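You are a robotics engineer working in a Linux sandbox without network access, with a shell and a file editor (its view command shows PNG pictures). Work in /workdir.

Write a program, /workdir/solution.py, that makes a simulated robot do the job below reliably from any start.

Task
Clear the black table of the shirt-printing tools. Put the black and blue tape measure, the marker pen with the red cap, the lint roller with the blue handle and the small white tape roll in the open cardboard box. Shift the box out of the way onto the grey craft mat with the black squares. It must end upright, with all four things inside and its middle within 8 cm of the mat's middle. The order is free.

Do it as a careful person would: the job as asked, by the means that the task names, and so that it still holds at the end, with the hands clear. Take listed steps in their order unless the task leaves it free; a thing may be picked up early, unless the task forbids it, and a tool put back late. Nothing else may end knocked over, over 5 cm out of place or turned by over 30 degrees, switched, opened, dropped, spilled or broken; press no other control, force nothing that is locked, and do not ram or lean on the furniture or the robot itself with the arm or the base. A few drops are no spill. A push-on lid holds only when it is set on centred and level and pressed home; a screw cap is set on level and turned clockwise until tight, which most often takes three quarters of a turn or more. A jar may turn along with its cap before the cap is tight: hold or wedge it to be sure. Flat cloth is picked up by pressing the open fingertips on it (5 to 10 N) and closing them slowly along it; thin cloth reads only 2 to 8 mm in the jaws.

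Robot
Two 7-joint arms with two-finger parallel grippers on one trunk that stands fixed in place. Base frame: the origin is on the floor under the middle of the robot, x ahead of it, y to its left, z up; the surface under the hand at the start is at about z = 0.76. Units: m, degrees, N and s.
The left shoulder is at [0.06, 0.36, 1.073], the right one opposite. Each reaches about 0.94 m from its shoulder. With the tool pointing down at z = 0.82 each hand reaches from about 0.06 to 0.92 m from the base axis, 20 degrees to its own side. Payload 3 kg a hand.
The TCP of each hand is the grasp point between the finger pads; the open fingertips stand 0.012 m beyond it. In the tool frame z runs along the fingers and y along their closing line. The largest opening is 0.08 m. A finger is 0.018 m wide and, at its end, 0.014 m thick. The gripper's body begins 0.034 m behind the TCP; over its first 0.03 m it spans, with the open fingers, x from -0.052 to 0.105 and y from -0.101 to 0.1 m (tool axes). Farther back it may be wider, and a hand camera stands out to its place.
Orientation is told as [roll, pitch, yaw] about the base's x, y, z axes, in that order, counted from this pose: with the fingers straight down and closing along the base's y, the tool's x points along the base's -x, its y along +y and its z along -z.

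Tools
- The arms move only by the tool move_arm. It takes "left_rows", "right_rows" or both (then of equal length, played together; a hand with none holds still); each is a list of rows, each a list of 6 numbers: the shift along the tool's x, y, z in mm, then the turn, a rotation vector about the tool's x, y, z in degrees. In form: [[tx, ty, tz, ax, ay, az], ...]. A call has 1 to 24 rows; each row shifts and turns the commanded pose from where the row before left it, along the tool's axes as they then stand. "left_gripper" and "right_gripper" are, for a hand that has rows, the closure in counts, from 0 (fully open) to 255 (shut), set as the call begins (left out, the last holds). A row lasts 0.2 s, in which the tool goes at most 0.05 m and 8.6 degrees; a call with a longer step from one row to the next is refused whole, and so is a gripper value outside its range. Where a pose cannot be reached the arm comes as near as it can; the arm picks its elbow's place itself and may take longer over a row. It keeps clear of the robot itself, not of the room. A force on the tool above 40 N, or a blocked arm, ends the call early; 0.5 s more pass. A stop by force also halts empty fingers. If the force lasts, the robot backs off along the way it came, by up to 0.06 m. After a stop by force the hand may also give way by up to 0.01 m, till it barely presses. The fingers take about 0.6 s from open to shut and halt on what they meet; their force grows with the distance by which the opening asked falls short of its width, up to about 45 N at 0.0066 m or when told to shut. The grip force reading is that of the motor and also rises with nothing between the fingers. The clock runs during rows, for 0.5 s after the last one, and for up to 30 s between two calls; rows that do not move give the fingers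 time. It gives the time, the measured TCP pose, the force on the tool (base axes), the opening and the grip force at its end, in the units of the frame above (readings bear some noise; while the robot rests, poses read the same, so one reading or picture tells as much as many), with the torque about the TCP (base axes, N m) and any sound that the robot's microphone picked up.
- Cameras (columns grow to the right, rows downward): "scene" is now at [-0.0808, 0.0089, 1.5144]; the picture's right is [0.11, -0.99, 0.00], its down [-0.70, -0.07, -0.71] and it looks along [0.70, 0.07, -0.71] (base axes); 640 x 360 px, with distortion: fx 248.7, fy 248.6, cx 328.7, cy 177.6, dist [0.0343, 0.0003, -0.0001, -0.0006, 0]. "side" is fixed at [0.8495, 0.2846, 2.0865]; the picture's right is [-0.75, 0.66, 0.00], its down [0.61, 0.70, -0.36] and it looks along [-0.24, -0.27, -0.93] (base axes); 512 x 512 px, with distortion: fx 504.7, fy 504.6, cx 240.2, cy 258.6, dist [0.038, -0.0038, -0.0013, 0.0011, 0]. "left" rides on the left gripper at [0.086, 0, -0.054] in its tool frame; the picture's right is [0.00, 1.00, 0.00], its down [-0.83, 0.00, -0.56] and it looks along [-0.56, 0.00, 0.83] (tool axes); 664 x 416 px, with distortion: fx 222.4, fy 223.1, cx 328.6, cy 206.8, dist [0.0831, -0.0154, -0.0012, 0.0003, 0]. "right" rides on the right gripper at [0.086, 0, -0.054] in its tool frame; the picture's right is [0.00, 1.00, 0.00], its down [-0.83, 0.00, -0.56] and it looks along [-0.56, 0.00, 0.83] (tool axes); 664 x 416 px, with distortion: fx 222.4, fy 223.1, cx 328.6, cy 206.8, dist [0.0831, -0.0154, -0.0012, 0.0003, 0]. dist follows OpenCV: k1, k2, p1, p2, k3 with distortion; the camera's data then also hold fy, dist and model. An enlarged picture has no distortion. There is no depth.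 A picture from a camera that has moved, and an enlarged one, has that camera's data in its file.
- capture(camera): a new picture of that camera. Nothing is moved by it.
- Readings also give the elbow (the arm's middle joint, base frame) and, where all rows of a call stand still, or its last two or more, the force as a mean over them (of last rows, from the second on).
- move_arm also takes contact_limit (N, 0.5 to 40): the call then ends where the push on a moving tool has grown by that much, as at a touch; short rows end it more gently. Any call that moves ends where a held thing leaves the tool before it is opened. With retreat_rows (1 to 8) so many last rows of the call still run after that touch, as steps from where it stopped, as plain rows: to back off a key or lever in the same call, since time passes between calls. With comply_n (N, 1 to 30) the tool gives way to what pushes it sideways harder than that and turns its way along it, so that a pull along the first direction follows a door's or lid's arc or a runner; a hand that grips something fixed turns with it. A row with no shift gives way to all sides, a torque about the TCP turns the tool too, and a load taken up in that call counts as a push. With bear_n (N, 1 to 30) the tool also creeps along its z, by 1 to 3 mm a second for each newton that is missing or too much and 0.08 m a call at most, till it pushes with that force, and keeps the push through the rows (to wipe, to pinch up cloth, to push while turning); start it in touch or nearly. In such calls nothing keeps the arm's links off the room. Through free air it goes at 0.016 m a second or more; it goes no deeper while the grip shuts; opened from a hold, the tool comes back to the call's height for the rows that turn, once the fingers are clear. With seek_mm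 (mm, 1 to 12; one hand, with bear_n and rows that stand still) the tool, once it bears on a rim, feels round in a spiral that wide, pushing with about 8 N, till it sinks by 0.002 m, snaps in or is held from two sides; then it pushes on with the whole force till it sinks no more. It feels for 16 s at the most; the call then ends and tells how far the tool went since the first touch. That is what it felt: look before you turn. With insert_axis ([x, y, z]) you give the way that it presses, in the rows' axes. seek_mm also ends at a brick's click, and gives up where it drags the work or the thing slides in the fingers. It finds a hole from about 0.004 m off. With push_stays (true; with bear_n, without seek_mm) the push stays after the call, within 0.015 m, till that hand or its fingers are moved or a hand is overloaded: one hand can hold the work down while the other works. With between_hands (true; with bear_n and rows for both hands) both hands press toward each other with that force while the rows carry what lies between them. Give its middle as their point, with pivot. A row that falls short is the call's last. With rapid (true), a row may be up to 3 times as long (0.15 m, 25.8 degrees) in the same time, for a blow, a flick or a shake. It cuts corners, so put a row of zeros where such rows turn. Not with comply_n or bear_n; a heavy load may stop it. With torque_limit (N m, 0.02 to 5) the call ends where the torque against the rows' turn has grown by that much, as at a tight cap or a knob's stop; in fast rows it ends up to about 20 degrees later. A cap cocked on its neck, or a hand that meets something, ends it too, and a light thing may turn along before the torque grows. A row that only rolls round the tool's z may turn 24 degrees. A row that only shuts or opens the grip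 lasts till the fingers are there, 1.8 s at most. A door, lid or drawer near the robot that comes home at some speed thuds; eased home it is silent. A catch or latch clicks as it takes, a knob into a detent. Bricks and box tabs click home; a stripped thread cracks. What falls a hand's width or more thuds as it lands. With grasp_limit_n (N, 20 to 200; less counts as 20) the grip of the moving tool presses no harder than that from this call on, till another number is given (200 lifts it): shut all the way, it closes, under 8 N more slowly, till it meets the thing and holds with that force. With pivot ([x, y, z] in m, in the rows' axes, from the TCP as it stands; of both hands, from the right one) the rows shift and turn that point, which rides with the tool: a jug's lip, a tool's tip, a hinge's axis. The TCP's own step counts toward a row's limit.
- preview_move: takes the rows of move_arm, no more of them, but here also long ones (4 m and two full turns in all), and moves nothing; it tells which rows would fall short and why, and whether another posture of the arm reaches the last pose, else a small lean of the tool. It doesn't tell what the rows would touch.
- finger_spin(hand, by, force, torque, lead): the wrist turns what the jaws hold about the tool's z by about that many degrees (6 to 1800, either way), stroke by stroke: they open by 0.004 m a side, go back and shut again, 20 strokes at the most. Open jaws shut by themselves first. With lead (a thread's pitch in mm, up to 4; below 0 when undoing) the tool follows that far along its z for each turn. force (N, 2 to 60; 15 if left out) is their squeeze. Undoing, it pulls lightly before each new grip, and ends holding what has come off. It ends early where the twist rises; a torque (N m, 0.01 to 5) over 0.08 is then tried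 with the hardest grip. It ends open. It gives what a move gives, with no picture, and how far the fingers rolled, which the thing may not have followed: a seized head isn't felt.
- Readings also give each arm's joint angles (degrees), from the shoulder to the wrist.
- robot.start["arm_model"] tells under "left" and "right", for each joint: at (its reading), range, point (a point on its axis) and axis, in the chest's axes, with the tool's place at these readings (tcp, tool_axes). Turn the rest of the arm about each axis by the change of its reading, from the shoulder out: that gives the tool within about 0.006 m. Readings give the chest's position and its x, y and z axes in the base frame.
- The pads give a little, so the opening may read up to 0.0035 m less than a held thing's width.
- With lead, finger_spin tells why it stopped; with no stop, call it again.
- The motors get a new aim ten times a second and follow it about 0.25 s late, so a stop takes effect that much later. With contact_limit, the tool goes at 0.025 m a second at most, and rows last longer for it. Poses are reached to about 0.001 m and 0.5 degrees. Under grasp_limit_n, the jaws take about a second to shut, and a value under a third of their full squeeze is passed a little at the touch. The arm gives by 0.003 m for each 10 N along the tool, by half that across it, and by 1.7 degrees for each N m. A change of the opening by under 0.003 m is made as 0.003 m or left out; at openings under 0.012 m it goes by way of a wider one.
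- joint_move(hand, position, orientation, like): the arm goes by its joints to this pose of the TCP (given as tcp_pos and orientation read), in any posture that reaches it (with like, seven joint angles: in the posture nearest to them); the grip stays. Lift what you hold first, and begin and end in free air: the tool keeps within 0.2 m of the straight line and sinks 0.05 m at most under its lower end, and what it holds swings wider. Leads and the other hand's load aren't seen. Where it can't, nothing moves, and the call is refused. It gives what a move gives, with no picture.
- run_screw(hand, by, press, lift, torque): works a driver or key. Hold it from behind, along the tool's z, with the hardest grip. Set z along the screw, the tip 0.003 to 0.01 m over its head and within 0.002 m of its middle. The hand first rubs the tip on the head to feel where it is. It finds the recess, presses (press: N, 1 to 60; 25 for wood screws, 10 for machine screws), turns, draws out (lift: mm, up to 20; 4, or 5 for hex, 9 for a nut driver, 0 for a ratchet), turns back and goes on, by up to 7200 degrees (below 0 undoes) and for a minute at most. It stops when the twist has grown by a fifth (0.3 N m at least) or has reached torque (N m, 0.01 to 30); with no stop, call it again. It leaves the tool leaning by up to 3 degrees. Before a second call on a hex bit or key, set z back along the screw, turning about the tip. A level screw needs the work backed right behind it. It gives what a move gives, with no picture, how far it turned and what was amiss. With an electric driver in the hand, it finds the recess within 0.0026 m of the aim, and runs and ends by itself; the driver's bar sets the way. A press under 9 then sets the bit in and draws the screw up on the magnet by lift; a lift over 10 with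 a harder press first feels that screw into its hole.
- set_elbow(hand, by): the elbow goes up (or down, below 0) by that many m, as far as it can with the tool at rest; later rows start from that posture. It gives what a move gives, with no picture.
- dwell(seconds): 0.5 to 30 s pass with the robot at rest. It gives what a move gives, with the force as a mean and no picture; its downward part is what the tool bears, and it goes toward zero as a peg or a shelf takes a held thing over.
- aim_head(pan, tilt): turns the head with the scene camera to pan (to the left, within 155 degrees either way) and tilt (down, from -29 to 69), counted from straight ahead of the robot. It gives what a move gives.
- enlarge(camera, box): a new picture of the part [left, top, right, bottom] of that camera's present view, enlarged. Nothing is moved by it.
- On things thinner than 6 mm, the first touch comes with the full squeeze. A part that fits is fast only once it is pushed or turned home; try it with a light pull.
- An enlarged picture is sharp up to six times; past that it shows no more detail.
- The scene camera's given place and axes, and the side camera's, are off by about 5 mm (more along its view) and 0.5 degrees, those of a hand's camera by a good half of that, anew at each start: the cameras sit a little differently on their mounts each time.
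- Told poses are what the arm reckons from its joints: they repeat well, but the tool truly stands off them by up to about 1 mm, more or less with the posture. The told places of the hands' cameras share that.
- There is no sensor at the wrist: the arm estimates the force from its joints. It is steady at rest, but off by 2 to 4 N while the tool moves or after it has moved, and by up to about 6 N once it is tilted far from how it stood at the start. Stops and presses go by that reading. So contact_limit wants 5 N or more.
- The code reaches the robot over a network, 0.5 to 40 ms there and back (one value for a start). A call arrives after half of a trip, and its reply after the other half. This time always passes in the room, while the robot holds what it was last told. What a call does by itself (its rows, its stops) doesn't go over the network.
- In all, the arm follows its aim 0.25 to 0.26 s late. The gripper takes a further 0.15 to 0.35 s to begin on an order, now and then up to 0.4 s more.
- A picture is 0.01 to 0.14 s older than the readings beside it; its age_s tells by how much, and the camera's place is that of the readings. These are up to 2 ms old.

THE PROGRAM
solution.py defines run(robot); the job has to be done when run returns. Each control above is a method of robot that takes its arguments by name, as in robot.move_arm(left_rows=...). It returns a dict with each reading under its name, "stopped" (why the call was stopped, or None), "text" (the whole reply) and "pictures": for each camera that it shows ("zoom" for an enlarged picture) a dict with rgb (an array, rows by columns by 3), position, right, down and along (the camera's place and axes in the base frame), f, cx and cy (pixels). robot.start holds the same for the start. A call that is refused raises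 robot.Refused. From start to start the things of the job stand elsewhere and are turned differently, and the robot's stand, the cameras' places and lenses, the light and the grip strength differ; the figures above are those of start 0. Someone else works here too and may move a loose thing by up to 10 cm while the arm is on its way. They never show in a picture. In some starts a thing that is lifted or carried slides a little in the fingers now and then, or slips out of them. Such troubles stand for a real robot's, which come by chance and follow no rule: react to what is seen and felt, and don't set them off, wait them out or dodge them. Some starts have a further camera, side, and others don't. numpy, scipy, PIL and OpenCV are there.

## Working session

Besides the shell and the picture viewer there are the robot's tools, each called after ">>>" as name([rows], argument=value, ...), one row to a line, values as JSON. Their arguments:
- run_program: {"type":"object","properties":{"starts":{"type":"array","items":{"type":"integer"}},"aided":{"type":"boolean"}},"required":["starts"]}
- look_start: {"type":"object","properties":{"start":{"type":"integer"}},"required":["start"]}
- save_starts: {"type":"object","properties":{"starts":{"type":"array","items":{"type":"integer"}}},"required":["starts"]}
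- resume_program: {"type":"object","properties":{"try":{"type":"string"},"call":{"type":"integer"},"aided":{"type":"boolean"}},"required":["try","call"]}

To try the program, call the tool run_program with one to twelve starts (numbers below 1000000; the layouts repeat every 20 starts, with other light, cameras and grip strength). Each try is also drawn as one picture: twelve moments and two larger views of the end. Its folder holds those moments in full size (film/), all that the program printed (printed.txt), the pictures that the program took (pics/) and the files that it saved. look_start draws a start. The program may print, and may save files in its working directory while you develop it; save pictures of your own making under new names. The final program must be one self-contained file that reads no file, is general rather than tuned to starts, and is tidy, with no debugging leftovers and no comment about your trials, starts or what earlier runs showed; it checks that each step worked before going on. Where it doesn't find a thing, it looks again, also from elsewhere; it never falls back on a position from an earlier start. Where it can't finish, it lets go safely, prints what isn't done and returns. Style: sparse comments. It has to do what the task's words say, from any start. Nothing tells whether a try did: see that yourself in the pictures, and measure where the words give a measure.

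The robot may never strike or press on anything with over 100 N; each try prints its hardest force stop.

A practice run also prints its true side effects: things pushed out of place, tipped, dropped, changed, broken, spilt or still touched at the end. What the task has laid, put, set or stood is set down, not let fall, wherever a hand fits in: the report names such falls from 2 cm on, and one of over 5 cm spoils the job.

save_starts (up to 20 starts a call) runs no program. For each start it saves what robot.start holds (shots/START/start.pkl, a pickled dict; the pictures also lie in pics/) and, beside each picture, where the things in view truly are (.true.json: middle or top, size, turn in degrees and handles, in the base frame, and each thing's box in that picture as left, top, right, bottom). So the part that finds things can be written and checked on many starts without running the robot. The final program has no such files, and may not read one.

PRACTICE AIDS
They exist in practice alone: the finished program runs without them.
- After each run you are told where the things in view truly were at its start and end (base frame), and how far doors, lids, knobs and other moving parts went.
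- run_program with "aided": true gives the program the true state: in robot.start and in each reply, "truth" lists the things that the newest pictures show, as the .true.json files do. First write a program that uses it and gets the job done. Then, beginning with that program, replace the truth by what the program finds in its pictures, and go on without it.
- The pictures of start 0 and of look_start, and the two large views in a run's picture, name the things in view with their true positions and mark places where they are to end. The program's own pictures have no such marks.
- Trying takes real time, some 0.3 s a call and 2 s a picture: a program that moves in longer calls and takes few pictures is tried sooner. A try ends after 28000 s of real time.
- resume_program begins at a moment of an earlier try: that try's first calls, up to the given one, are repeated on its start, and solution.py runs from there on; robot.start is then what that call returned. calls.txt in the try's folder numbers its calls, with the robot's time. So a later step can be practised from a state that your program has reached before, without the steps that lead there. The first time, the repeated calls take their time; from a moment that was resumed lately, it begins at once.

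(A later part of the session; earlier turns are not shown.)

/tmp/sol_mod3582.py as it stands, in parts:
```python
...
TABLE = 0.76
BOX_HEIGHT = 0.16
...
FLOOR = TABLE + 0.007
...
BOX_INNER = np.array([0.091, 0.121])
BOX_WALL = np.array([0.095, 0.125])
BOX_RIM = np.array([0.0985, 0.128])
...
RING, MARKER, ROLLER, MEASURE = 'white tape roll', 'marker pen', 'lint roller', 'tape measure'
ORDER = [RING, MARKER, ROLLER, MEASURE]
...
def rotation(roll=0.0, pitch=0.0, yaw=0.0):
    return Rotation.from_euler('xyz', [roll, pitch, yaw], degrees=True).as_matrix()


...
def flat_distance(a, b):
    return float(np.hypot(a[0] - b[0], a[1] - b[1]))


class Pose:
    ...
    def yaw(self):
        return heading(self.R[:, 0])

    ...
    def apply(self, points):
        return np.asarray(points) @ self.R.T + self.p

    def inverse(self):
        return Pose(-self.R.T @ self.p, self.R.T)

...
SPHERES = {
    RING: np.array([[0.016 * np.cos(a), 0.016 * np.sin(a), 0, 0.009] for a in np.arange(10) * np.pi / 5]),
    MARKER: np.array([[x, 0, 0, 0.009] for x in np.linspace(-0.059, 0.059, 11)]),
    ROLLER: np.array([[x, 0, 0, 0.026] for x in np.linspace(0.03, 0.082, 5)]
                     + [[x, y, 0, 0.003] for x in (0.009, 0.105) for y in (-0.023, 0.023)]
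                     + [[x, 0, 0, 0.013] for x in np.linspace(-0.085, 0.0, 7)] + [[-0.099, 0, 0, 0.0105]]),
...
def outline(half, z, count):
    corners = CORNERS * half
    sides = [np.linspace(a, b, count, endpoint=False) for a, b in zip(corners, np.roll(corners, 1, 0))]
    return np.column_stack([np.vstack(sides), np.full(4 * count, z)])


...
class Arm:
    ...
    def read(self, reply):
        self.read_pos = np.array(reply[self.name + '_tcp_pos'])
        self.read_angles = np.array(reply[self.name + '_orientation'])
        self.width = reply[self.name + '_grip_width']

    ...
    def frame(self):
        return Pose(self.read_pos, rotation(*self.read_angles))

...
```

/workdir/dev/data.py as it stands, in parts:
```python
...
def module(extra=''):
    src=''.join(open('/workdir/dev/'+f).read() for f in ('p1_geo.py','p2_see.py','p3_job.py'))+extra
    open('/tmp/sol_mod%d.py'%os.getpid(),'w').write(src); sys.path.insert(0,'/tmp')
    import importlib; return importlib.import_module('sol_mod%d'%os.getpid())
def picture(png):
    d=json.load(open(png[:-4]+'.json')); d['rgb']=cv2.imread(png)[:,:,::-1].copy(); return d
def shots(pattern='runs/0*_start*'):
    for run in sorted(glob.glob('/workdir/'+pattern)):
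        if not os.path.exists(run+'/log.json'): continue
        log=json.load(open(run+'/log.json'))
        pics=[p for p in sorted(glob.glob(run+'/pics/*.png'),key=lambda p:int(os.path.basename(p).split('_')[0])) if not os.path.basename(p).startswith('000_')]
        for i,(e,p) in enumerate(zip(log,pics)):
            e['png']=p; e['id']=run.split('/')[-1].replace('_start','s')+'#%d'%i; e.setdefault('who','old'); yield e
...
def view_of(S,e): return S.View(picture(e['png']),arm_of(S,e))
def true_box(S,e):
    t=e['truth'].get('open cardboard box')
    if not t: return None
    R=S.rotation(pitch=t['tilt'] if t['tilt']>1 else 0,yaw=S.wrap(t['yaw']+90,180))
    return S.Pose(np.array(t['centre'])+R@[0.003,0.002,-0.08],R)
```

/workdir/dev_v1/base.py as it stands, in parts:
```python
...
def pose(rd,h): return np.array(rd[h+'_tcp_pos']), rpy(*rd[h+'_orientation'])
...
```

View /workdir/pics/m.png

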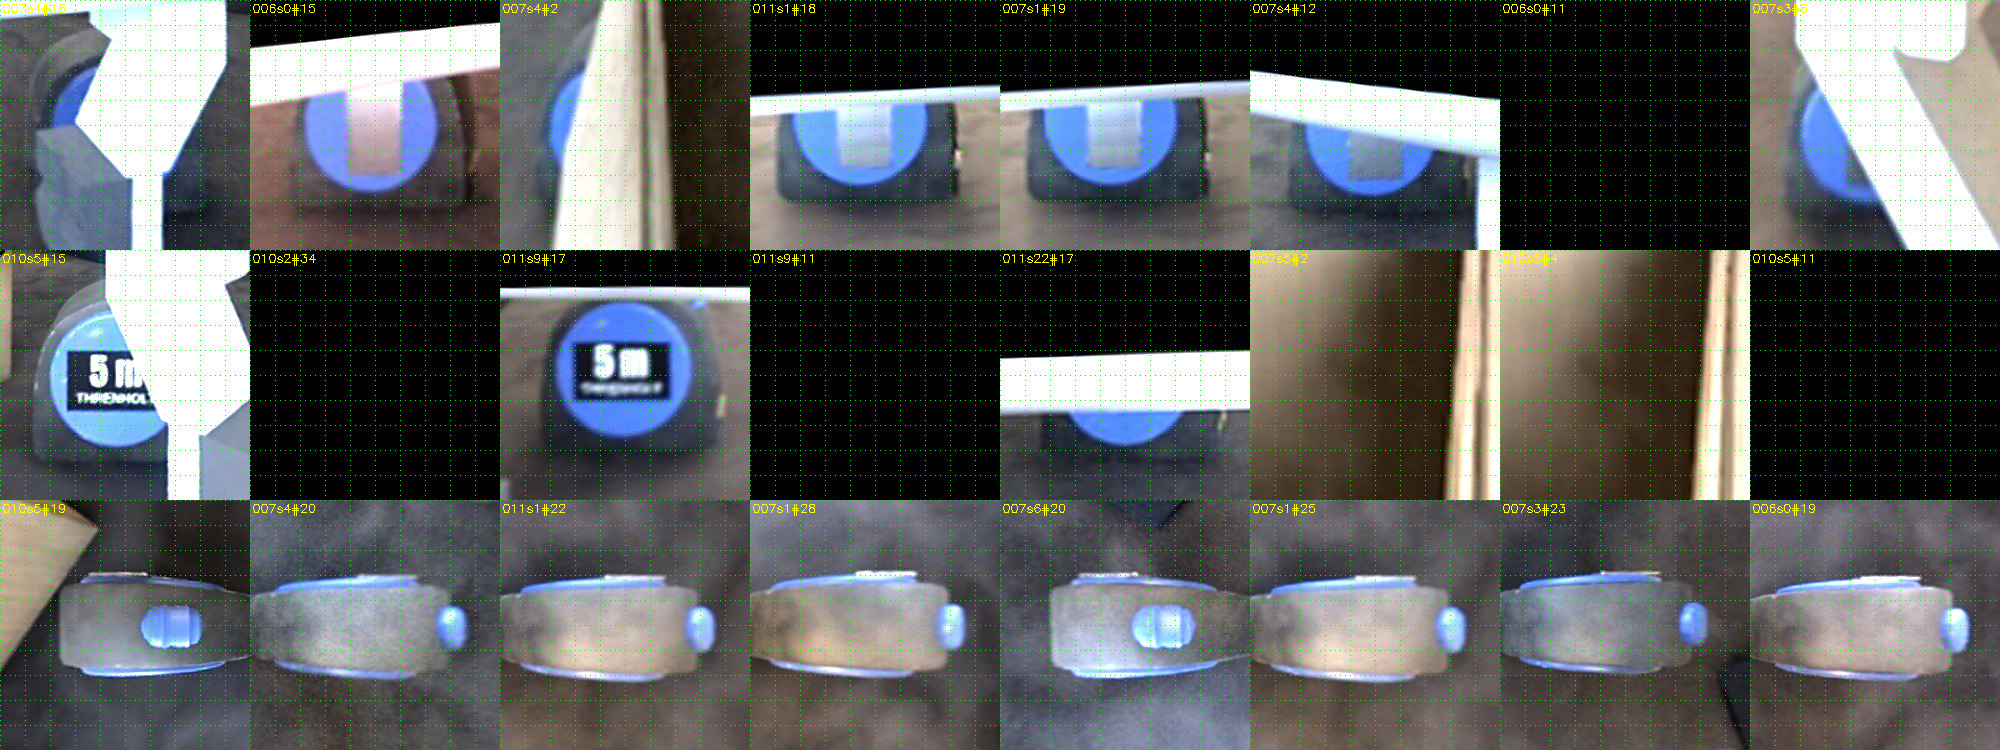

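```bash
cd /workdir && cat > dev/p2_see.py <<'E'


# ---------------------------------------------------------------- seeing

CAMERA_IN_HAND = np.array([-0.086, 0, 0.054])
WHITE, RED, BLUE, DARK, UNSURE = range(1, 6)


def rod(*sections, axis=0, sides=14):
    """Points round an axis; each section is a place along it and the radius there."""
    turns = np.arange(sides) * 2 * np.pi / sides
    points = [[along, radius * np.cos(turn), radius * np.sin(turn)] for along, radius in sections for turn in turns]
    return np.roll(points, axis, 1)


def block(xs, ys, zs):
    return np.array(list(itertools.product(xs, ys, zs)))


# Each thing as convex parts of one colour.
PARTS = {
    RING: [(WHITE, rod((-0.009, 0.025), (0.009, 0.025), axis=2))],
    MARKER: [(RED, rod((0.018, 0.009), (0.0675, 0.008))), (WHITE, rod((-0.06, 0.008), (0.017, 0.0085))),
             (RED, rod((-0.0675, 0.007), (-0.06, 0.008)))],
    ROLLER: [(WHITE, rod((0.006, 0.026), (0.107, 0.026))), (BLUE, rod((0.107, 0.018), (0.109, 0.018))),
             (BLUE, rod((-0.02, 0.01), (0.006, 0.0145))), (BLUE, rod((-0.108, 0.009), (-0.07, 0.013), (-0.02, 0.01)))],
    MEASURE: [(DARK, np.vstack([rod((-0.0155, 0.0335), (0.0155, 0.0335), axis=1),
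                                block((-0.033, 0.034), (-0.0155, 0.0155), (-0.033,))])),
              (BLUE, rod((0.0155, 0.0265), (0.018, 0.0255), axis=1)),
              (BLUE, rod((-0.0155, 0.0265), (-0.018, 0.0255), axis=1)),
              (UNSURE, block((-0.012, 0.01), (0.0195,), (-0.019, 0.019))),
              (UNSURE, block((-0.021, 0.019), (-0.0185,), (-0.011, 0.011))),
              (BLUE, rod((-0.007, 0.006), (0, 0.008), (0.007, 0.006), axis=1) + [0.024, 0, 0.024])],
}
RING_FACE = rod((0, 0.0125), axis=2)


def fill(canvas, pixels, value):
    cv2.fillConvexPoly(canvas, cv2.convexHull(np.int32(np.round(pixels * 16))), value, shift=4)


def grown(mask, radius):
    return cv2.dilate(mask.astype(np.uint8), np.ones((2 * radius + 1,) * 2, np.uint8)) > 0


class View:
    """A hand camera's picture, without distortion, and where in it the hand and its load are not in the way."""

    def __init__(self, picture, arm):
        self.camera = Pose(picture['position'], np.column_stack([picture[key] for key in ('right', 'down', 'along')]))
        self.lens = np.array([[picture['f'], 0, picture['cx']], [0, picture['fy'], picture['cy']], [0, 0, 1]])
        distortion = np.array(picture['dist'], float)
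        self.rgb = cv2.undistort(picture['rgb'].astype(np.float32), self.lens, distortion)
        self.shape = self.rgb.shape[:2]
        blank = cv2.undistort(np.ones(self.shape, np.float32), self.lens, distortion) < 0.99
        finger = [[(0, -0.012), (0.014, -0.012), (0, 0.008), (0.027, 0.008)],
                  [(0.004, 0.008), (0.027, 0.008), (0.004, 0.036), (0.045, 0.036)]]
        hand = [arm.frame.apply([[x, side * (arm.width / 2 + out), z] for out, z in part for x in (-0.01, 0.01)])
                for part in finger for side in (-1, 1)]
        load = [(arm.frame @ arm.load.pose).apply(points) for _, points in PARTS[arm.load.name]] if arm.load else []
        self.clear = ~(grown(blank | self.covered(hand), 4) | grown(self.covered(load), 16))

    def project(self, points):
        rays = (np.asarray(points) - self.camera.p) @ self.camera.R @ self.lens.T
        return rays[..., :2] / np.maximum(rays[..., 2:], 0.004)

    def covered(self, bodies):
        canvas = np.zeros(self.shape, np.uint8)
        for points in bodies:
            fill(canvas, self.project(points), 1)
        return canvas > 0

    def draw(self, name, pose, canvas, corner=0, scale=1):
        parts = [(colour, pose.apply(points)) for colour, points in PARTS[name]]
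        for colour, points in sorted(parts, key=lambda part: -np.linalg.norm(part[1].mean(0) - self.camera.p)):
            fill(canvas, (self.project(points) - corner) * scale, colour)
        if name == RING:
            near = np.sign(pose.inverse().apply(self.camera.p)[2])
            fill(canvas, (self.project(pose.apply(RING_FACE + [0, 0, 0.009 * near])) - corner) * scale, DARK)
        return canvas
E
cat >> dev/data.py <<'E'
def true_pose(S,e,n):
    t=e['truth'].get(n)
    if not t or 'yaw' not in t: return None
    R=S.rotation(yaw=t['yaw']); h=t['foot_top_z'][1]-t['foot_top_z'][0]
    if n==S.MEASURE and h<0.05: R=R@S.rotation(roll=90)
    if n==S.RING and h>0.04: R=R@S.rotation(roll=90)
    return S.Pose(t['centre'],R)
def box_hull(S,box):
    return box.apply(np.vstack([S.outline(S.BOX_RIM,S.BOX_HEIGHT,1),S.outline(S.BOX_WALL,0,1),S.outline(S.BOX_RIM+0.014,0.065,1)]))
E
cat > dev/t_stats.py <<'E'
import sys; sys.path.insert(0,'/workdir/dev')
from data import *
import collections,pickle
S=module()
D=collections.defaultdict(list)
for e in shots():
    v=view_of(S,e); box=true_box(S,e)
    hull=v.covered([box_hull(S,box)]) if box else np.zeros(v.shape,bool)
    opening=v.covered([box.apply(S.outline(S.BOX_INNER,0.16,1))]) if box else hull
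    allm=np.zeros(v.shape,np.uint8); L={}
    for n in S.ORDER:
        P=true_pose(S,e,n)
        if P is None or P.p[2]>0.82: continue
        L[n]=P,v.draw(n,P,np.zeros(v.shape,np.uint8)); allm|=L[n][1]
    tab=v.covered([[[x,y,0.76] for x in (0.26,0.62) for y in (-0.3,0.28)]])&v.clear&~S.grown(hull,8)&~S.grown(allm,5)
    ref=np.median(v.rgb[tab],0) if tab.sum()>2000 else None
    if ref is not None: D['table'].append((e['id'],ref,ref))
    if box and (opening&v.clear).sum()>2000: D['boxin'].append((e['id'],np.median(v.rgb[opening&v.clear],0),ref))
    for n,(P,lab) in L.items():
        inb=box is not None and np.all(np.abs(box.inverse().apply(P.p)[:2])<S.BOX_INNER) and P.p[2]>0.77 and (n in e['packed'])
        ok=v.clear&(opening if inb else ~hull)
        for c in (1,2,3,4):
            m=~S.grown(lab!=c,1)&ok
            if m.sum()>8: D[(n,c,bool(inb))].append((e['id'],np.median(v.rgb[m],0),ref))
        m=S.grown(lab,6)&~S.grown(allm,2)&ok
        if m.sum()>30: D[('around',bool(inb))].append((e['id'],np.median(v.rgb[m],0),ref))
pickle.dump(dict(D),open('/tmp/stats.pkl','wb'))
np.set_printoptions(precision=2,suppress=True,linewidth=200)
for k,l in D.items():
    a=np.log(np.array([x[1] for x in l])+6); q=[2,15,50,85,98]
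    print(k,len(l)); print('   min',np.percentile(np.exp(a.min(1))-6,q).round(),' R-G',np.percentile(a[:,0]-a[:,1],q),' B-G',np.percentile(a[:,2]-a[:,1],q),' B-R',np.percentile(a[:,2]-a[:,0],q),' mag',np.percentile(a[:,2]+a[:,0]-2*a[:,1],q))
E
time python3 dev/t_stats.py
```

```text
Traceback (most recent call last):
  File "/workdir/dev/t_stats.py", line 20, in <module>
    inb=box is not None and np.all(np.abs(box.inverse().apply(P.p)[:2])<S.BOX_INNER) and P.p[2]>0.77 and (n in e['packed'])
                                                                                                               ~^^^^^^^^^^
KeyError: 'packed'

real	0m0.910s
user	0m1.018s
sys	0m0.127s
```

```bash
cd /workdir && sed -i "s/ and P.p\[2\]>0.77 and (n in e\['packed'\])/ and P.p[2]>0.772 and box.tilt<1/" dev/t_stats.py && time python3 dev/t_stats.py
```

```text
table 553
   min [28. 33. 41. 53. 73.]  R-G [-0.07 -0.02  0.03  0.08  0.25]  B-G [-0.09 -0.04  0.03  0.09  0.13]  B-R [-0.3  -0.12  0.01  0.1   0.2 ]  mag [0.   0.03 0.06 0.09 0.2 ]
boxin 393
   min [17. 27. 38. 55. 75.]  R-G [0.08 0.15 0.2  0.25 0.42]  B-G [-0.41 -0.33 -0.25 -0.15 -0.06]  B-R [-0.79 -0.57 -0.45 -0.3  -0.16]  mag [-0.15 -0.1  -0.05  0.01  0.1 ]
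('marker pen', 1, False) 217
   min [108. 156. 185. 210. 230.]  R-G [-0.09 -0.05 -0.01  0.04  0.18]  B-G [-0.06 -0.    0.05  0.08  0.13]  B-R [-0.2  -0.05  0.06  0.13  0.22]  mag [-0.01  0.01  0.03  0.06  0.15]
('marker pen', 2, False) 229
   min [ 30.  45.  54.  64. 156.]  R-G [-0.01  0.72  0.87  0.97  1.04]  B-G [-0.08 -0.06  0.01  0.08  0.12]  B-R [-1.1  -1.02 -0.85 -0.65  0.12]  mag [0.06 0.79 0.88 0.93 1.  ]
('around', False) 963
   min [19. 26. 36. 53. 73.]  R-G [-0.11 -0.04  0.02  0.08  0.25]  B-G [-0.09 -0.03  0.05  0.13  0.19]  B-R [-0.3  -0.12  0.03  0.17  0.29]  mag [0.   0.04 0.07 0.12 0.22]
('lint roller', 1, False) 230
   min [101. 143. 187. 226. 252.]  R-G [-0.07 -0.05 -0.02  0.03  0.17]  B-G [-0.07 -0.02  0.03  0.08  0.12]  B-R [-0.21 -0.05  0.05  0.13  0.19]  mag [-0.02 -0.    0.02  0.05  0.13]
('lint roller', 3, False) 265
   min [ 29.  40.  51.  73. 106.]  R-G [-0.6  -0.5  -0.4  -0.27 -0.02]  B-G [0.07 0.54 0.65 0.72 0.76]  B-R [0.11 0.79 1.05 1.2  1.36]  mag [0.03 0.17 0.24 0.3  0.37]
('tape measure', 3, False) 256
   min [21. 42. 53. 72. 91.]  R-G [-0.44 -0.38 -0.28 -0.08 -0.01]  B-G [0.08 0.22 0.47 0.61 0.67]  B-R [0.1  0.3  0.75 0.98 1.1 ]  mag [0.01 0.1  0.19 0.25 0.32]
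('tape measure', 4, False) 280
   min [16. 23. 42. 72. 92.]  R-G [-0.16 -0.08 -0.02  0.04  0.16]  B-G [-0.1   0.    0.08  0.15  0.22]  B-R [-0.21 -0.05  0.1   0.22  0.36]  mag [-0.04  0.02  0.06  0.1   0.17]
('white tape roll', 1, False) 170
   min [ 90. 145. 171. 206. 230.]  R-G [-0.08 -0.04 -0.01  0.04  0.07]  B-G [-0.06 -0.04  0.04  0.07  0.1 ]  B-R [-0.18 -0.08  0.07  0.1   0.18]  mag [-0.03 -0.01  0.02  0.05  0.07]
('white tape roll', 4, False) 166
   min [ 7. 15. 35. 70. 95.]  R-G [-0.14 -0.08  0.    0.08  0.2 ]  B-G [-0.14 -0.07  0.01  0.11  0.17]  B-R [-0.28 -0.15  0.    0.2   0.26]  mag [-0.07 -0.03  0.02  0.07  0.17]
('white tape roll', 1, True) 165
   min [ 37.  47.  64.  87. 124.]  R-G [0.02 0.08 0.1  0.14 0.3 ]  B-G [-0.2  -0.17 -0.1  -0.07 -0.02]  B-R [-0.49 -0.3  -0.21 -0.16 -0.04]  mag [-0.06 -0.04 -0.    0.03  0.11]
('white tape roll', 4, True) 157
   min [ 2.  4. 14. 28. 50.]  R-G [0.05 0.09 0.21 0.27 0.44]  B-G [-0.41 -0.34 -0.24 -0.11 -0.06]  B-R [-0.75 -0.61 -0.46 -0.21 -0.12]  mag [-0.14 -0.11 -0.03  0.04  0.16]
('around', True) 495
   min [ 3.  6. 11. 25. 41.]  R-G [0.1  0.19 0.27 0.33 0.51]  B-G [-0.51 -0.43 -0.35 -0.23 -0.11]  B-R [-0.96 -0.75 -0.62 -0.45 -0.23]  mag [-0.19 -0.13 -0.07 -0.01  0.09]
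('marker pen', 1, True) 124
   min [ 29.  46.  68.  98. 119.]  R-G [-0.06 -0.03  0.04  0.12  0.24]  B-G [-0.19 -0.12 -0.02  0.06  0.12]  B-R [-0.41 -0.23 -0.07  0.08  0.15]  mag [-0.06 -0.03  0.02  0.06  0.17]
('marker pen', 2, True) 126
   min [ 5. 10. 16. 25. 37.]  R-G [0.36 0.72 0.82 0.91 1.03]  B-G [-0.27 -0.22 -0.13 -0.08  0.01]  B-R [-1.26 -1.1  -0.95 -0.8  -0.53]  mag [0.18 0.58 0.69 0.78 0.87]
('lint roller', 1, True) 110
   min [ 48.  66.  98. 131. 150.]  R-G [-0.06  0.01  0.06  0.13  0.25]  B-G [-0.2  -0.14 -0.04  0.01  0.07]  B-R [-0.39 -0.28 -0.11 -0.01  0.13]  mag [-0.07 -0.03  0.01  0.04  0.11]
('lint roller', 3, True) 109
   min [12. 16. 21. 28. 34.]  R-G [-0.35 -0.24 -0.19 -0.13  0.1 ]  B-G [0.34 0.4  0.46 0.53 0.55]  B-R [0.24 0.54 0.65 0.76 0.9 ]  mag [0.2  0.23 0.27 0.32 0.44]
('tape measure', 3, True) 78
   min [ 8. 13. 19. 32. 48.]  R-G [-0.15 -0.08  0.02  0.08  0.21]  B-G [-0.09 -0.01  0.13  0.28  0.38]  B-R [-0.18 -0.07  0.09  0.34  0.54]  mag [-0.07  0.02  0.15  0.25  0.38]
('tape measure', 4, True) 78
   min [ 7. 11. 15. 24. 34.]  R-G [-0.01  0.05  0.11  0.15  0.34]  B-G [-0.23 -0.18 -0.1  -0.03  0.03]  B-R [-0.53 -0.32 -0.21 -0.1   0.02]  mag [-0.09 -0.05  0.01  0.07  0.13]
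real	0m21.235s
user	0m20.951s
sys	0m3.140s
```

```bash
cd /workdir && python3 - <<'E'
s=open('dev/p2_see.py').read()
s=s.replace("WHITE, RED, BLUE, DARK, UNSURE = range(1, 6)","WHITE, RED, BLUE, DARK = range(1, 5)").replace("(UNSURE,","(DARK,")
i=s.index("    def draw(self")
s=s[:i]+'''    def draw(self, name, pose, canvas, corner=0):
        parts = [(colour, pose.apply(points)) for colour, points in PARTS[name]]
        for colour, points in sorted(parts, key=lambda part: -np.linalg.norm(part[1].mean(0) - self.camera.p)):
            fill(canvas, self.project(points) - corner, colour)
        if name == RING:
            near = np.sign(pose.inverse().apply(self.camera.p)[2])
            fill(canvas, self.project(pose.apply(RING_HOLE + [0, 0, 0.009 * near])) - corner, DARK)
        return canvas

    def sample(self, image, points):
        """The image's values at these rows of points; 0 where they are out of view."""
        return cv2.remap(image.astype(np.float32), self.project(points).astype(np.float32), None, cv2.INTER_LINEAR)


def level_grid(xs, ys, z, step):
    return np.stack(np.meshgrid(np.arange(*xs, step), np.arange(*ys, step), [z], indexing='ij'), -1)[:, :, 0]


def box_body(box):
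    return box.apply(np.vstack([outline(BOX_RIM, BOX_HEIGHT, 1), outline(BOX_RIM + 0.012, 0.07, 1), outline(BOX_WALL, 0, 1)]))


# The ways that each thing can rest: its roll and the height of its middle.
STANCES = {RING: [(0, 0.009), (90, 0.025)], MARKER: [(0, 0.009)], ROLLER: [(0, 0.026)],
           MEASURE: [(0, 0.033), (90, 0.018), (-90, 0.018)]}
# The patch that gives a thing away: its colour, its place along the thing, and its inner and outer radius.
CLUES = {RING: (WHITE, 0, 0.011, 0.024), MARKER: (RED, 0.043, 0, 0.014), ROLLER: (BLUE, -0.05, 0, 0.025),
         MEASURE: (BLUE, 0, 0, 0.035)}
TINT_NOISE = {WHITE: 0.12, RED: 0.06, BLUE: 0.04}
LEAST_LIKENESS = {RING: 0.75, MARKER: 0.7, ROLLER: 0.7, MEASURE: 0.6}


class Ground:
    """The table, or the box's floor, as far as one view shows it."""

    def __init__(self, view, box, inside, cast):
        self.view, self.box, self.inside = view, box, inside
        self.z = FLOOR if inside else TABLE
        if inside:
            self.shown = view.clear & view.covered([box.apply(outline(BOX_INNER, BOX_HEIGHT, 1))])
        else:
            self.shown = view.clear & ~grown(view.covered([box_body(box)]), 2)
        red, green, blue = np.moveaxis(view.logs - cast, 2, 0)
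        self.tints = {WHITE: np.minimum(np.minimum(red, green), blue),
                      RED: np.clip(np.minimum(red, red + blue - green) - green, 0.1, 0.7),
                      BLUE: np.clip(blue - (red + green) / 2, -0.2 if inside else 0.05, 0.7)}

    def bears(self, points):
        local = np.abs(self.box.inverse().apply(points)[..., :2])
        in_sight = np.linalg.norm(points - self.view.camera.p, axis=-1) < 2 * (self.view.camera.p[2] - self.z)
        return in_sight & (np.all(local < BOX_INNER, -1) == self.inside)

    def likeness(self, name, pose):
        """How well the colours of the thing, drawn in this pose, go with those in the view; at most 1."""
        view = self.view
        pixels = view.project(pose.apply(np.vstack([points for _, points in PARTS[name]])))
        margin = int(np.clip(0.012 * view.lens[0, 0] / np.linalg.norm(pose.p - view.camera.p), 5, 14))
        low, high = np.clip([pixels.min(0) - margin, pixels.max(0) + margin], 0, view.shape[::-1]).astype(int)
        if np.min(high - low) < 2 * margin:
            return 0.0
        window = np.s_[low[1]:high[1], low[0]:high[0]]
        drawn = view.draw(name, pose, np.zeros((high - low)[::-1], np.uint8), low)
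        counted = grown(drawn, margin) & self.shown[window]
        fits = []
        for colour in {colour for colour, _ in PARTS[name]} - {DARK}:
            part = cv2.GaussianBlur((drawn == colour).astype(np.float32), (5, 5), 1)
            expected, found = part[counted], self.tints[colour][window][counted]
            if expected.sum() < max(0.3 * part.sum(), 20) or expected.std() < 0.05:
                return 0.0
            spread = expected.std() * np.hypot(found.std(), TINT_NOISE[colour])
            fits.append(np.mean((expected - expected.mean()) * found) / spread)
        return float(np.mean(fits) + min(fits)) / 2

    def clues(self, name, count=5, step=0.004):
        """The places that look most like the thing's telling patch."""
        colour, _, inner, outer = CLUES[name]
        grid = level_grid((0.2, 1.15), (-0.65, 0.8), self.z + STANCES[name][0][1] + 0.006, step)
        shown = self.view.sample(self.shown, grid)
        tint = self.view.sample(self.tints[colour] * self.shown, grid)
        radius = np.linalg.norm(level_grid((-0.048, 0.05), (-0.048, 0.05), 0, step), axis=2)
        patch = (radius >= inner) & (radius <= outer)

        def mean(kernel):
            return cv2.filter2D(tint, -1, np.float32(kernel)) / (cv2.filter2D(shown, -1, np.float32(kernel)) + 0.01)

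        rest = mean((radius > outer) & (radius < outer + 0.013))
        strength = (mean(patch) - (np.maximum(rest, mean(radius < inner)) if inner else rest)) * (shown > 0.5)
        strength *= self.bears(grid)
        peaks = (strength == cv2.dilate(strength, np.ones((9, 9)))) & (strength > TINT_NOISE[colour] / 2)
        return grid[peaks][np.argsort(-strength[peaks])[:count]]

    def refined(self, name, stance, start):
        """The best likeness and pose near the start, which is x, y and yaw."""
        steps = np.array([0.006, 0.006, 12])
        simplex = np.vstack([np.zeros(3), np.eye(3)]) + np.divide(start, steps)
        best = minimize(lambda x: -self.likeness(name, self.resting(stance, *(x * steps))), simplex[0], method='Nelder-Mead',
                        options={'initial_simplex': simplex, 'xatol': 0.05, 'fatol': 0.002, 'maxfev': 150})
        pose = self.resting(stance, *(best.x * steps))
        return -best.fun * self.bears(pose.p), pose

    def resting(self, stance, x, y, yaw):
        return Pose((x, y, self.z + stance[1]), rotation(stance[0], 0, yaw))

    def find(self, name):
        """The best likeness and pose of the thing on this ground."""
        results = [(0.0, None)]
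        clues = self.clues(name)
        for stance in STANCES[name]:
            yaws = [0] if stance == STANCES[RING][0] and name == RING else range(0, 360, 15)
            starts = [[(*(clue[:2] - CLUES[name][1] * rotation(yaw=yaw)[:2, 0]), yaw) for yaw in yaws] for clue in clues]
            rated = [max((self.likeness(name, self.resting(stance, *start)), start) for start in turns) for turns in starts]
            results += [self.refined(name, stance, start) for likeness, start in sorted(rated)[-3:] if likeness > 0.15]
        return max(results, key=lambda result: result[0])


def see_things(view, names, box):
    """The poses of those of the named things that the view shows, on the table or in the box."""
    table = view.clear & ~view.covered([box_body(box)]) & (view.rgb.max(2) < 110)
    cast = np.median((view.logs - view.logs[..., 1:2])[table], 0) if table.sum() > 5000 else 0
    grounds = [Ground(view, box, inside, cast) for inside in (False, True)]
    seen = {}
    for name in ORDER:
        if name in names or (name == ROLLER and MEASURE in names):
            likeness, pose = max((ground.find(name) for ground in grounds), key=lambda result: result[0])
            SCORES[name] = likeness, pose
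            if likeness > LEAST_LIKENESS[name]:
                seen[name] = pose
                for ground in grounds:
                    ground.shown &= ~grown(view.draw(name, pose, np.zeros(view.shape, np.uint8)), 3)
    return {name: seen[name] for name in names if name in seen}
SCORES = {}
'''
s=s.replace("RING_FACE","RING_HOLE")
s=s.replace("        self.shape = self.rgb.shape[:2]\n","        self.logs = np.log(cv2.GaussianBlur(self.rgb, (3, 3), 0.6) + 6)\n        self.shape = self.rgb.shape[:2]\n")
open('dev/p2_see.py','w').write(s)
E
cat > dev/t_things.py <<'E'
import sys; sys.path.insert(0,'/workdir/dev')
import os; os.environ['OMP_NUM_THREADS']=os.environ['OPENBLAS_NUM_THREADS']='1'
from data import *
import pickle,time,multiprocessing as mp
cv2.setNumThreads(1)
S=module()
def one(e):
    v=view_of(S,e); box=true_box(S,e)
    if box is None: return []
    t=time.time(); S.SCORES.clear(); seen=S.see_things(v,S.ORDER,box); t=time.time()-t
    hull=v.covered([S.box_body(box)]); opening=v.covered([box.apply(S.outline(S.BOX_INNER,0.16,1))])
    out=[]
    for n in S.ORDER:
        sc,P=S.SCORES.get(n,(0,None)); T=true_pose(S,e,n); vis=0; inb=False; ang=90
        if T is not None and T.p[2]<0.83:
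            inb=bool(np.all(np.abs(box.inverse().apply(T.p)[:2])<S.BOX_INNER) and T.p[2]>0.772 and box.tilt<1)
            pts=T.apply(S.SPHERES[n][:,:3]); vis=float(v.sample(v.clear&(opening if inb else ~hull),pts[None]).mean())
            ang=np.degrees(np.arctan2(S.flat_distance(T.p,v.camera.p),v.camera.p[2]-0.76))
        out.append(dict(id=e['id'],who=e['who'],png=e['png'],name=n,score=float(sc),seen=n in seen,P=P and (P.p,P.R),T=T and (T.p,T.R),vis=vis,inb=inb,ang=ang,t=t,tcpz=e['tcp'][2]))
    return out
if __name__=='__main__':
    L=[e for p in sys.argv[1:] for e in shots(p)]
    with mp.Pool(2) as p: R=sum(p.map(one,L,chunksize=4),[])
    pickle.dump(R,open('/tmp/things.pkl','wb'))
E
cat > dev/r_things.py <<'E'
import pickle,numpy as np,sys
R=pickle.load(open('/tmp/things.pkl','rb')); np.set_printoptions(precision=2,suppress=True,linewidth=200)
print('time',np.percentile([r['t'] for r in R],[50,90,100]))
def hd(v): return np.degrees(np.arctan2(v[1],v[0]))
for r in R:
    r['d']=np.hypot(*(r['P'][0]-r['T'][0])[:2])*1000 if r['P'] and r['T'] else 999
    r['dy']=0; r['st']=True
    if r['P'] and r['T']:
        a,b=r['P'][1],r['T'][1]; r['st']=abs(abs(a[2,2])-abs(b[2,2]))<0.5
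        per={'white tape roll':1e-3 if abs(b[2,2])>.5 else 180,'tape measure':180 if abs(b[2,2])>.5 else 90}.get(r['name'],360)
        r['dy']=abs((hd(a[:,0])-hd(b[:,0])+per/2)%per-per/2)
for n in dict.fromkeys(r['name'] for r in R):
    print('==',n)
    for inb in (False,True):
        G=[r for r in R if r['name']==n and r['vis']>0.85 and r['ang']<55 and r['inb']==inb]
        ok=[r for r in G if r['d']<15 and r['st']]
        if not ok: continue
        print(' inbox' if inb else ' table',len(G),'located',len(ok),'accepted',sum(r['seen'] for r in ok),'score',np.percentile([r['score'] for r in ok],[0,2,10,50]),'d',np.percentile([r['d'] for r in ok],[50,90,100]),'yaw',np.percentile([r['dy'] for r in ok],[50,90,100]))
        if len(sys.argv)>1+inb: print('    missed',[(r['id'],round(r['score'],2),round(r['d']),round(r['ang'])) for r in G if not(r['d']<15 and r['st'] and r['seen'])][:20])
    F=sorted([r for r in R if r['name']==n and r['P'] and (r['d']>=15 or not r['st'] or r['dy']>15)],key=lambda r:-r['score'])
    print('  false',[(r['id'],round(r['score'],2),round(r['d']),round(r['dy']),round(r['vis'],1),'in' if r['inb'] else '', '' if r['st'] else 'stance') for r in F[:10]])
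E
time python3 dev/t_things.py 'runs/011_start*' && python3 dev/r_things.py 1
```

```text
time [1.05 1.5  1.67]
== white tape roll
 table 34 located 32 accepted 31 score [0.73 0.75 0.83 0.91] d [4.95 6.57 7.03] yaw [0. 0. 0.]
    missed [('011s22#1', 0.7, 6, 43), ('011s6#1', 0.9, 326, 40), ('011s6#5', 0.73, 5, 49)]
 inbox 61 located 61 accepted 60 score [0.62 0.75 0.8  0.84] d [2.49 6.35 7.4 ] yaw [0. 0. 0.]
  false [('011s6#1', 0.9, 326, 0, 1.0, '', 'stance'), ('011s6#21', 0.81, 327, 0, 0.0, 'in', 'stance'), ('011s22#5', 0.78, 351, 0, 0.0, '', 'stance'), ('011s8#3', 0.76, 152, 0, 0.0, '', 'stance'), ('011s6#0', 0.75, 546, 0, 0.0, '', 'stance'), ('011s11#0', 0.74, 417, 0, 0.0, '', 'stance'), ('011s8#8', 0.73, 281, 0, 0, '', 'stance'), ('011s9#18', 0.73, 3, 0, 0.2, 'in', 'stance'), ('011s1#0', 0.72, 445, 0, 0.0, '', 'stance'), ('011s22#0', 0.72, 658, 0, 0.0, '', 'stance')]
== marker pen
 table 44 located 44 accepted 42 score [0.61 0.68 0.79 0.86] d [ 4.58  8.87 10.72] yaw [0.55 1.56 2.94]
    missed [('011s22#3', 0.69, 3, 43), ('011s6#21', 0.61, 3, 14)]
 inbox 52 located 47 accepted 39 score [0.48 0.49 0.68 0.82] d [ 3.33  6.38 12.12] yaw [ 1.05  2.2  15.82]
  false [('011s22#14', 0.61, 298, 149, 0, '', ''), ('011s8#4', 0.51, 40, 180, 0.5, '', ''), ('011s9#22', 0.49, 12, 16, 1.0, 'in', ''), ('011s22#4', 0.49, 41, 178, 0.4, '', ''), ('011s9#2', 0.47, 43, 177, 0.5, '', ''), ('011s6#4', 0.47, 31, 179, 0.7, '', ''), ('011s6#24', 0.46, 66, 89, 0, '', ''), ('011s11#25', 0.45, 44, 74, 1.0, 'in', ''), ('011s9#1', 0.44, 306, 133, 0.1, '', ''), ('011s8#3', 0.42, 46, 128, 0.6, '', '')]
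== lint roller
 table 54 located 54 accepted 54 score [0.78 0.79 0.81 0.89] d [ 5.69  8.9  11.22] yaw [0.69 1.28 2.1 ]
    missed []
 inbox 46 located 46 accepted 46 score [0.81 0.83 0.85 0.9 ] d [3.2  5.82 8.69] yaw [0.35 0.84 1.48]
  false [('011s6#25', 0.77, 423, 171, 0.0, '', ''), ('011s6#24', 0.77, 425, 172, 0.0, '', ''), ('011s22#14', 0.73, 441, 129, 0.0, '', ''), ('011s22#15', 0.72, 444, 128, 0.0, '', ''), ('011s11#13', 0.71, 427, 173, 0.0, '', ''), ('011s6#18', 0.7, 418, 176, 0.0, '', ''), ('011s6#17', 0.69, 418, 176, 0.0, '', ''), ('011s11#12', 0.68, 428, 170, 0.0, '', ''), ('011s6#28', 0.68, 304, 137, 0, '', ''), ('011s1#15', 0.68, 435, 178, 0.0, '', '')]
== tape measure
 table 48 located 15 accepted 11 score [0.56 0.57 0.58 0.78] d [ 3.72  7.09 10.77] yaw [2.57 3.43 7.76]
    missed [('011s1#1', 0.62, 604, 47), ('011s1#5', 0.62, 21, 47), ('011s1#6', 0.61, 16, 44), ('011s1#17', 0.77, 25, 54), ('011s1#22', 0.59, 211, 30), ('011s1#23', 0.71, 27, 53), ('011s1#26', 0.42, 25, 34), ('011s11#1', 0.63, 243, 45), ('011s11#3', 0.59, 4, 8), ('011s11#16', 0.65, 15, 51), ('011s11#17', 0.67, 15, 51), ('011s11#19', 0.55, 176, 9), ('011s22#1', 0.78, 23, 48), ('011s22#3', 0.62, 312, 24), ('011s22#5', 0.69, 28, 53), ('011s22#20', 0.45, 30, 36), ('011s22#21', 0.35, 61, 44), ('011s6#1', 0.61, 161, 46), ('011s6#19', 0.61, 161, 52), ('011s6#21', 0.53, 19, 51)]
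 inbox 31 located 20 accepted 20 score [0.66 0.68 0.71 0.79] d [3.19 4.84 8.97] yaw [1.44 3.21 4.27]
  false [('011s1#2', 0.89, 16, 13, 0.4, '', 'stance'), ('011s8#1', 0.88, 13, 79, 1.0, '', 'stance'), ('011s8#7', 0.87, 345, 23, 0.0, '', 'stance'), ('011s1#19', 0.87, 60, 29, 0.7, '', ''), ('011s1#9', 0.87, 30, 18, 0.3, '', 'stance'), ('011s9#24', 0.86, 47, 14, 0.8, 'in', ''), ('011s22#18', 0.85, 42, 84, 0.2, '', 'stance'), ('011s1#24', 0.85, 28, 60, 0.4, '', 'stance'), ('011s8#5', 0.82, 13, 34, 0.3, '', 'stance'), ('011s9#16', 0.81, 20, 72, 1.0, '', 'stance')]
real	1m43.053s
user	3m21.354s
sys	0m1.080s
```

```bash
cd /workdir && cat > dev/v_things.py <<'E'
import sys; sys.path.insert(0,'/workdir/dev')
from data import *
import pickle
S=module(); R=pickle.load(open('/tmp/things.pkl','rb')); E={e['id']:e for e in shots()}
key=dict(ring=S.RING,marker=S.MARKER,roller=S.ROLLER,measure=S.MEASURE); out=[]
for a in sys.argv[1:]:
    if a in key: n=key[a]; continue
    r=[r for r in R if r['id']==a and r['name']==n][0]; v=view_of(S,E[a])
    for k in ('P','T'):
        if r[k] is None or (k=='T' and r['P'] and np.linalg.norm(r['P'][0]-r['T'][0])<0.07): continue
        c=v.project(r[k][0]); h=int(max(40,222*(0.13 if n==S.ROLLER else 0.07)/np.dot(r[k][0]-v.camera.p,v.camera.R[:,2])))
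        if not(-h<c[0]<664+h and -h<c[1]<416+h): continue
        z=250/(2*h); M=np.array([[z,0,125-z*c[0]],[0,z,125-z*c[1]]])
        im=cv2.warpAffine(np.clip(255*(v.rgb/255)**0.7,0,255)*(0.6+0.4*v.clear[...,None]),M,(250,250),flags=cv2.INTER_CUBIC).clip(0,255).astype(np.uint8)[:,:,::-1].copy()
        for kk,col in (('T',(255,0,255)),('P',(0,255,0))):
            if r[kk] is None: continue
            for cl,pts in S.PARTS[n]:
                if cl!=S.DARK: cv2.polylines(im,[cv2.convexHull(np.int32(v.project(S.Pose(*r[kk]).apply(pts))@M[:,:2].T+M[:,2]))],True,col,1)
        cv2.putText(im,'%s %s %.2f'%(a,k,r['score']),(2,12),0,0.45,(0,255,255)); out.append(im)
while len(out)%7: out.append(out[0]*0)
cv2.imwrite('/workdir/pics/m.png',np.vstack([np.hstack(out[i:i+7]) for i in range(0,len(out),7)]))
E
python3 dev/v_things.py ring 011s6#1 011s6#21 011s22#5 011s8#3 011s6#0 011s11#0 roller 011s6#25 011s22#14 011s6#28 marker 011s22#14 011s6#21 011s22#3 measure 011s1#1 011s1#5 011s1#6 011s1#17 011s1#22 011s1#26 011s11#1 011s11#3 011s11#16 011s11#19 011s22#3 011s22#20 011s22#21 011s6#1 011s1#2 011s8#1 011s8#7 011s1#19 011s9#24 011s9#16
```

```text
(no output)
```

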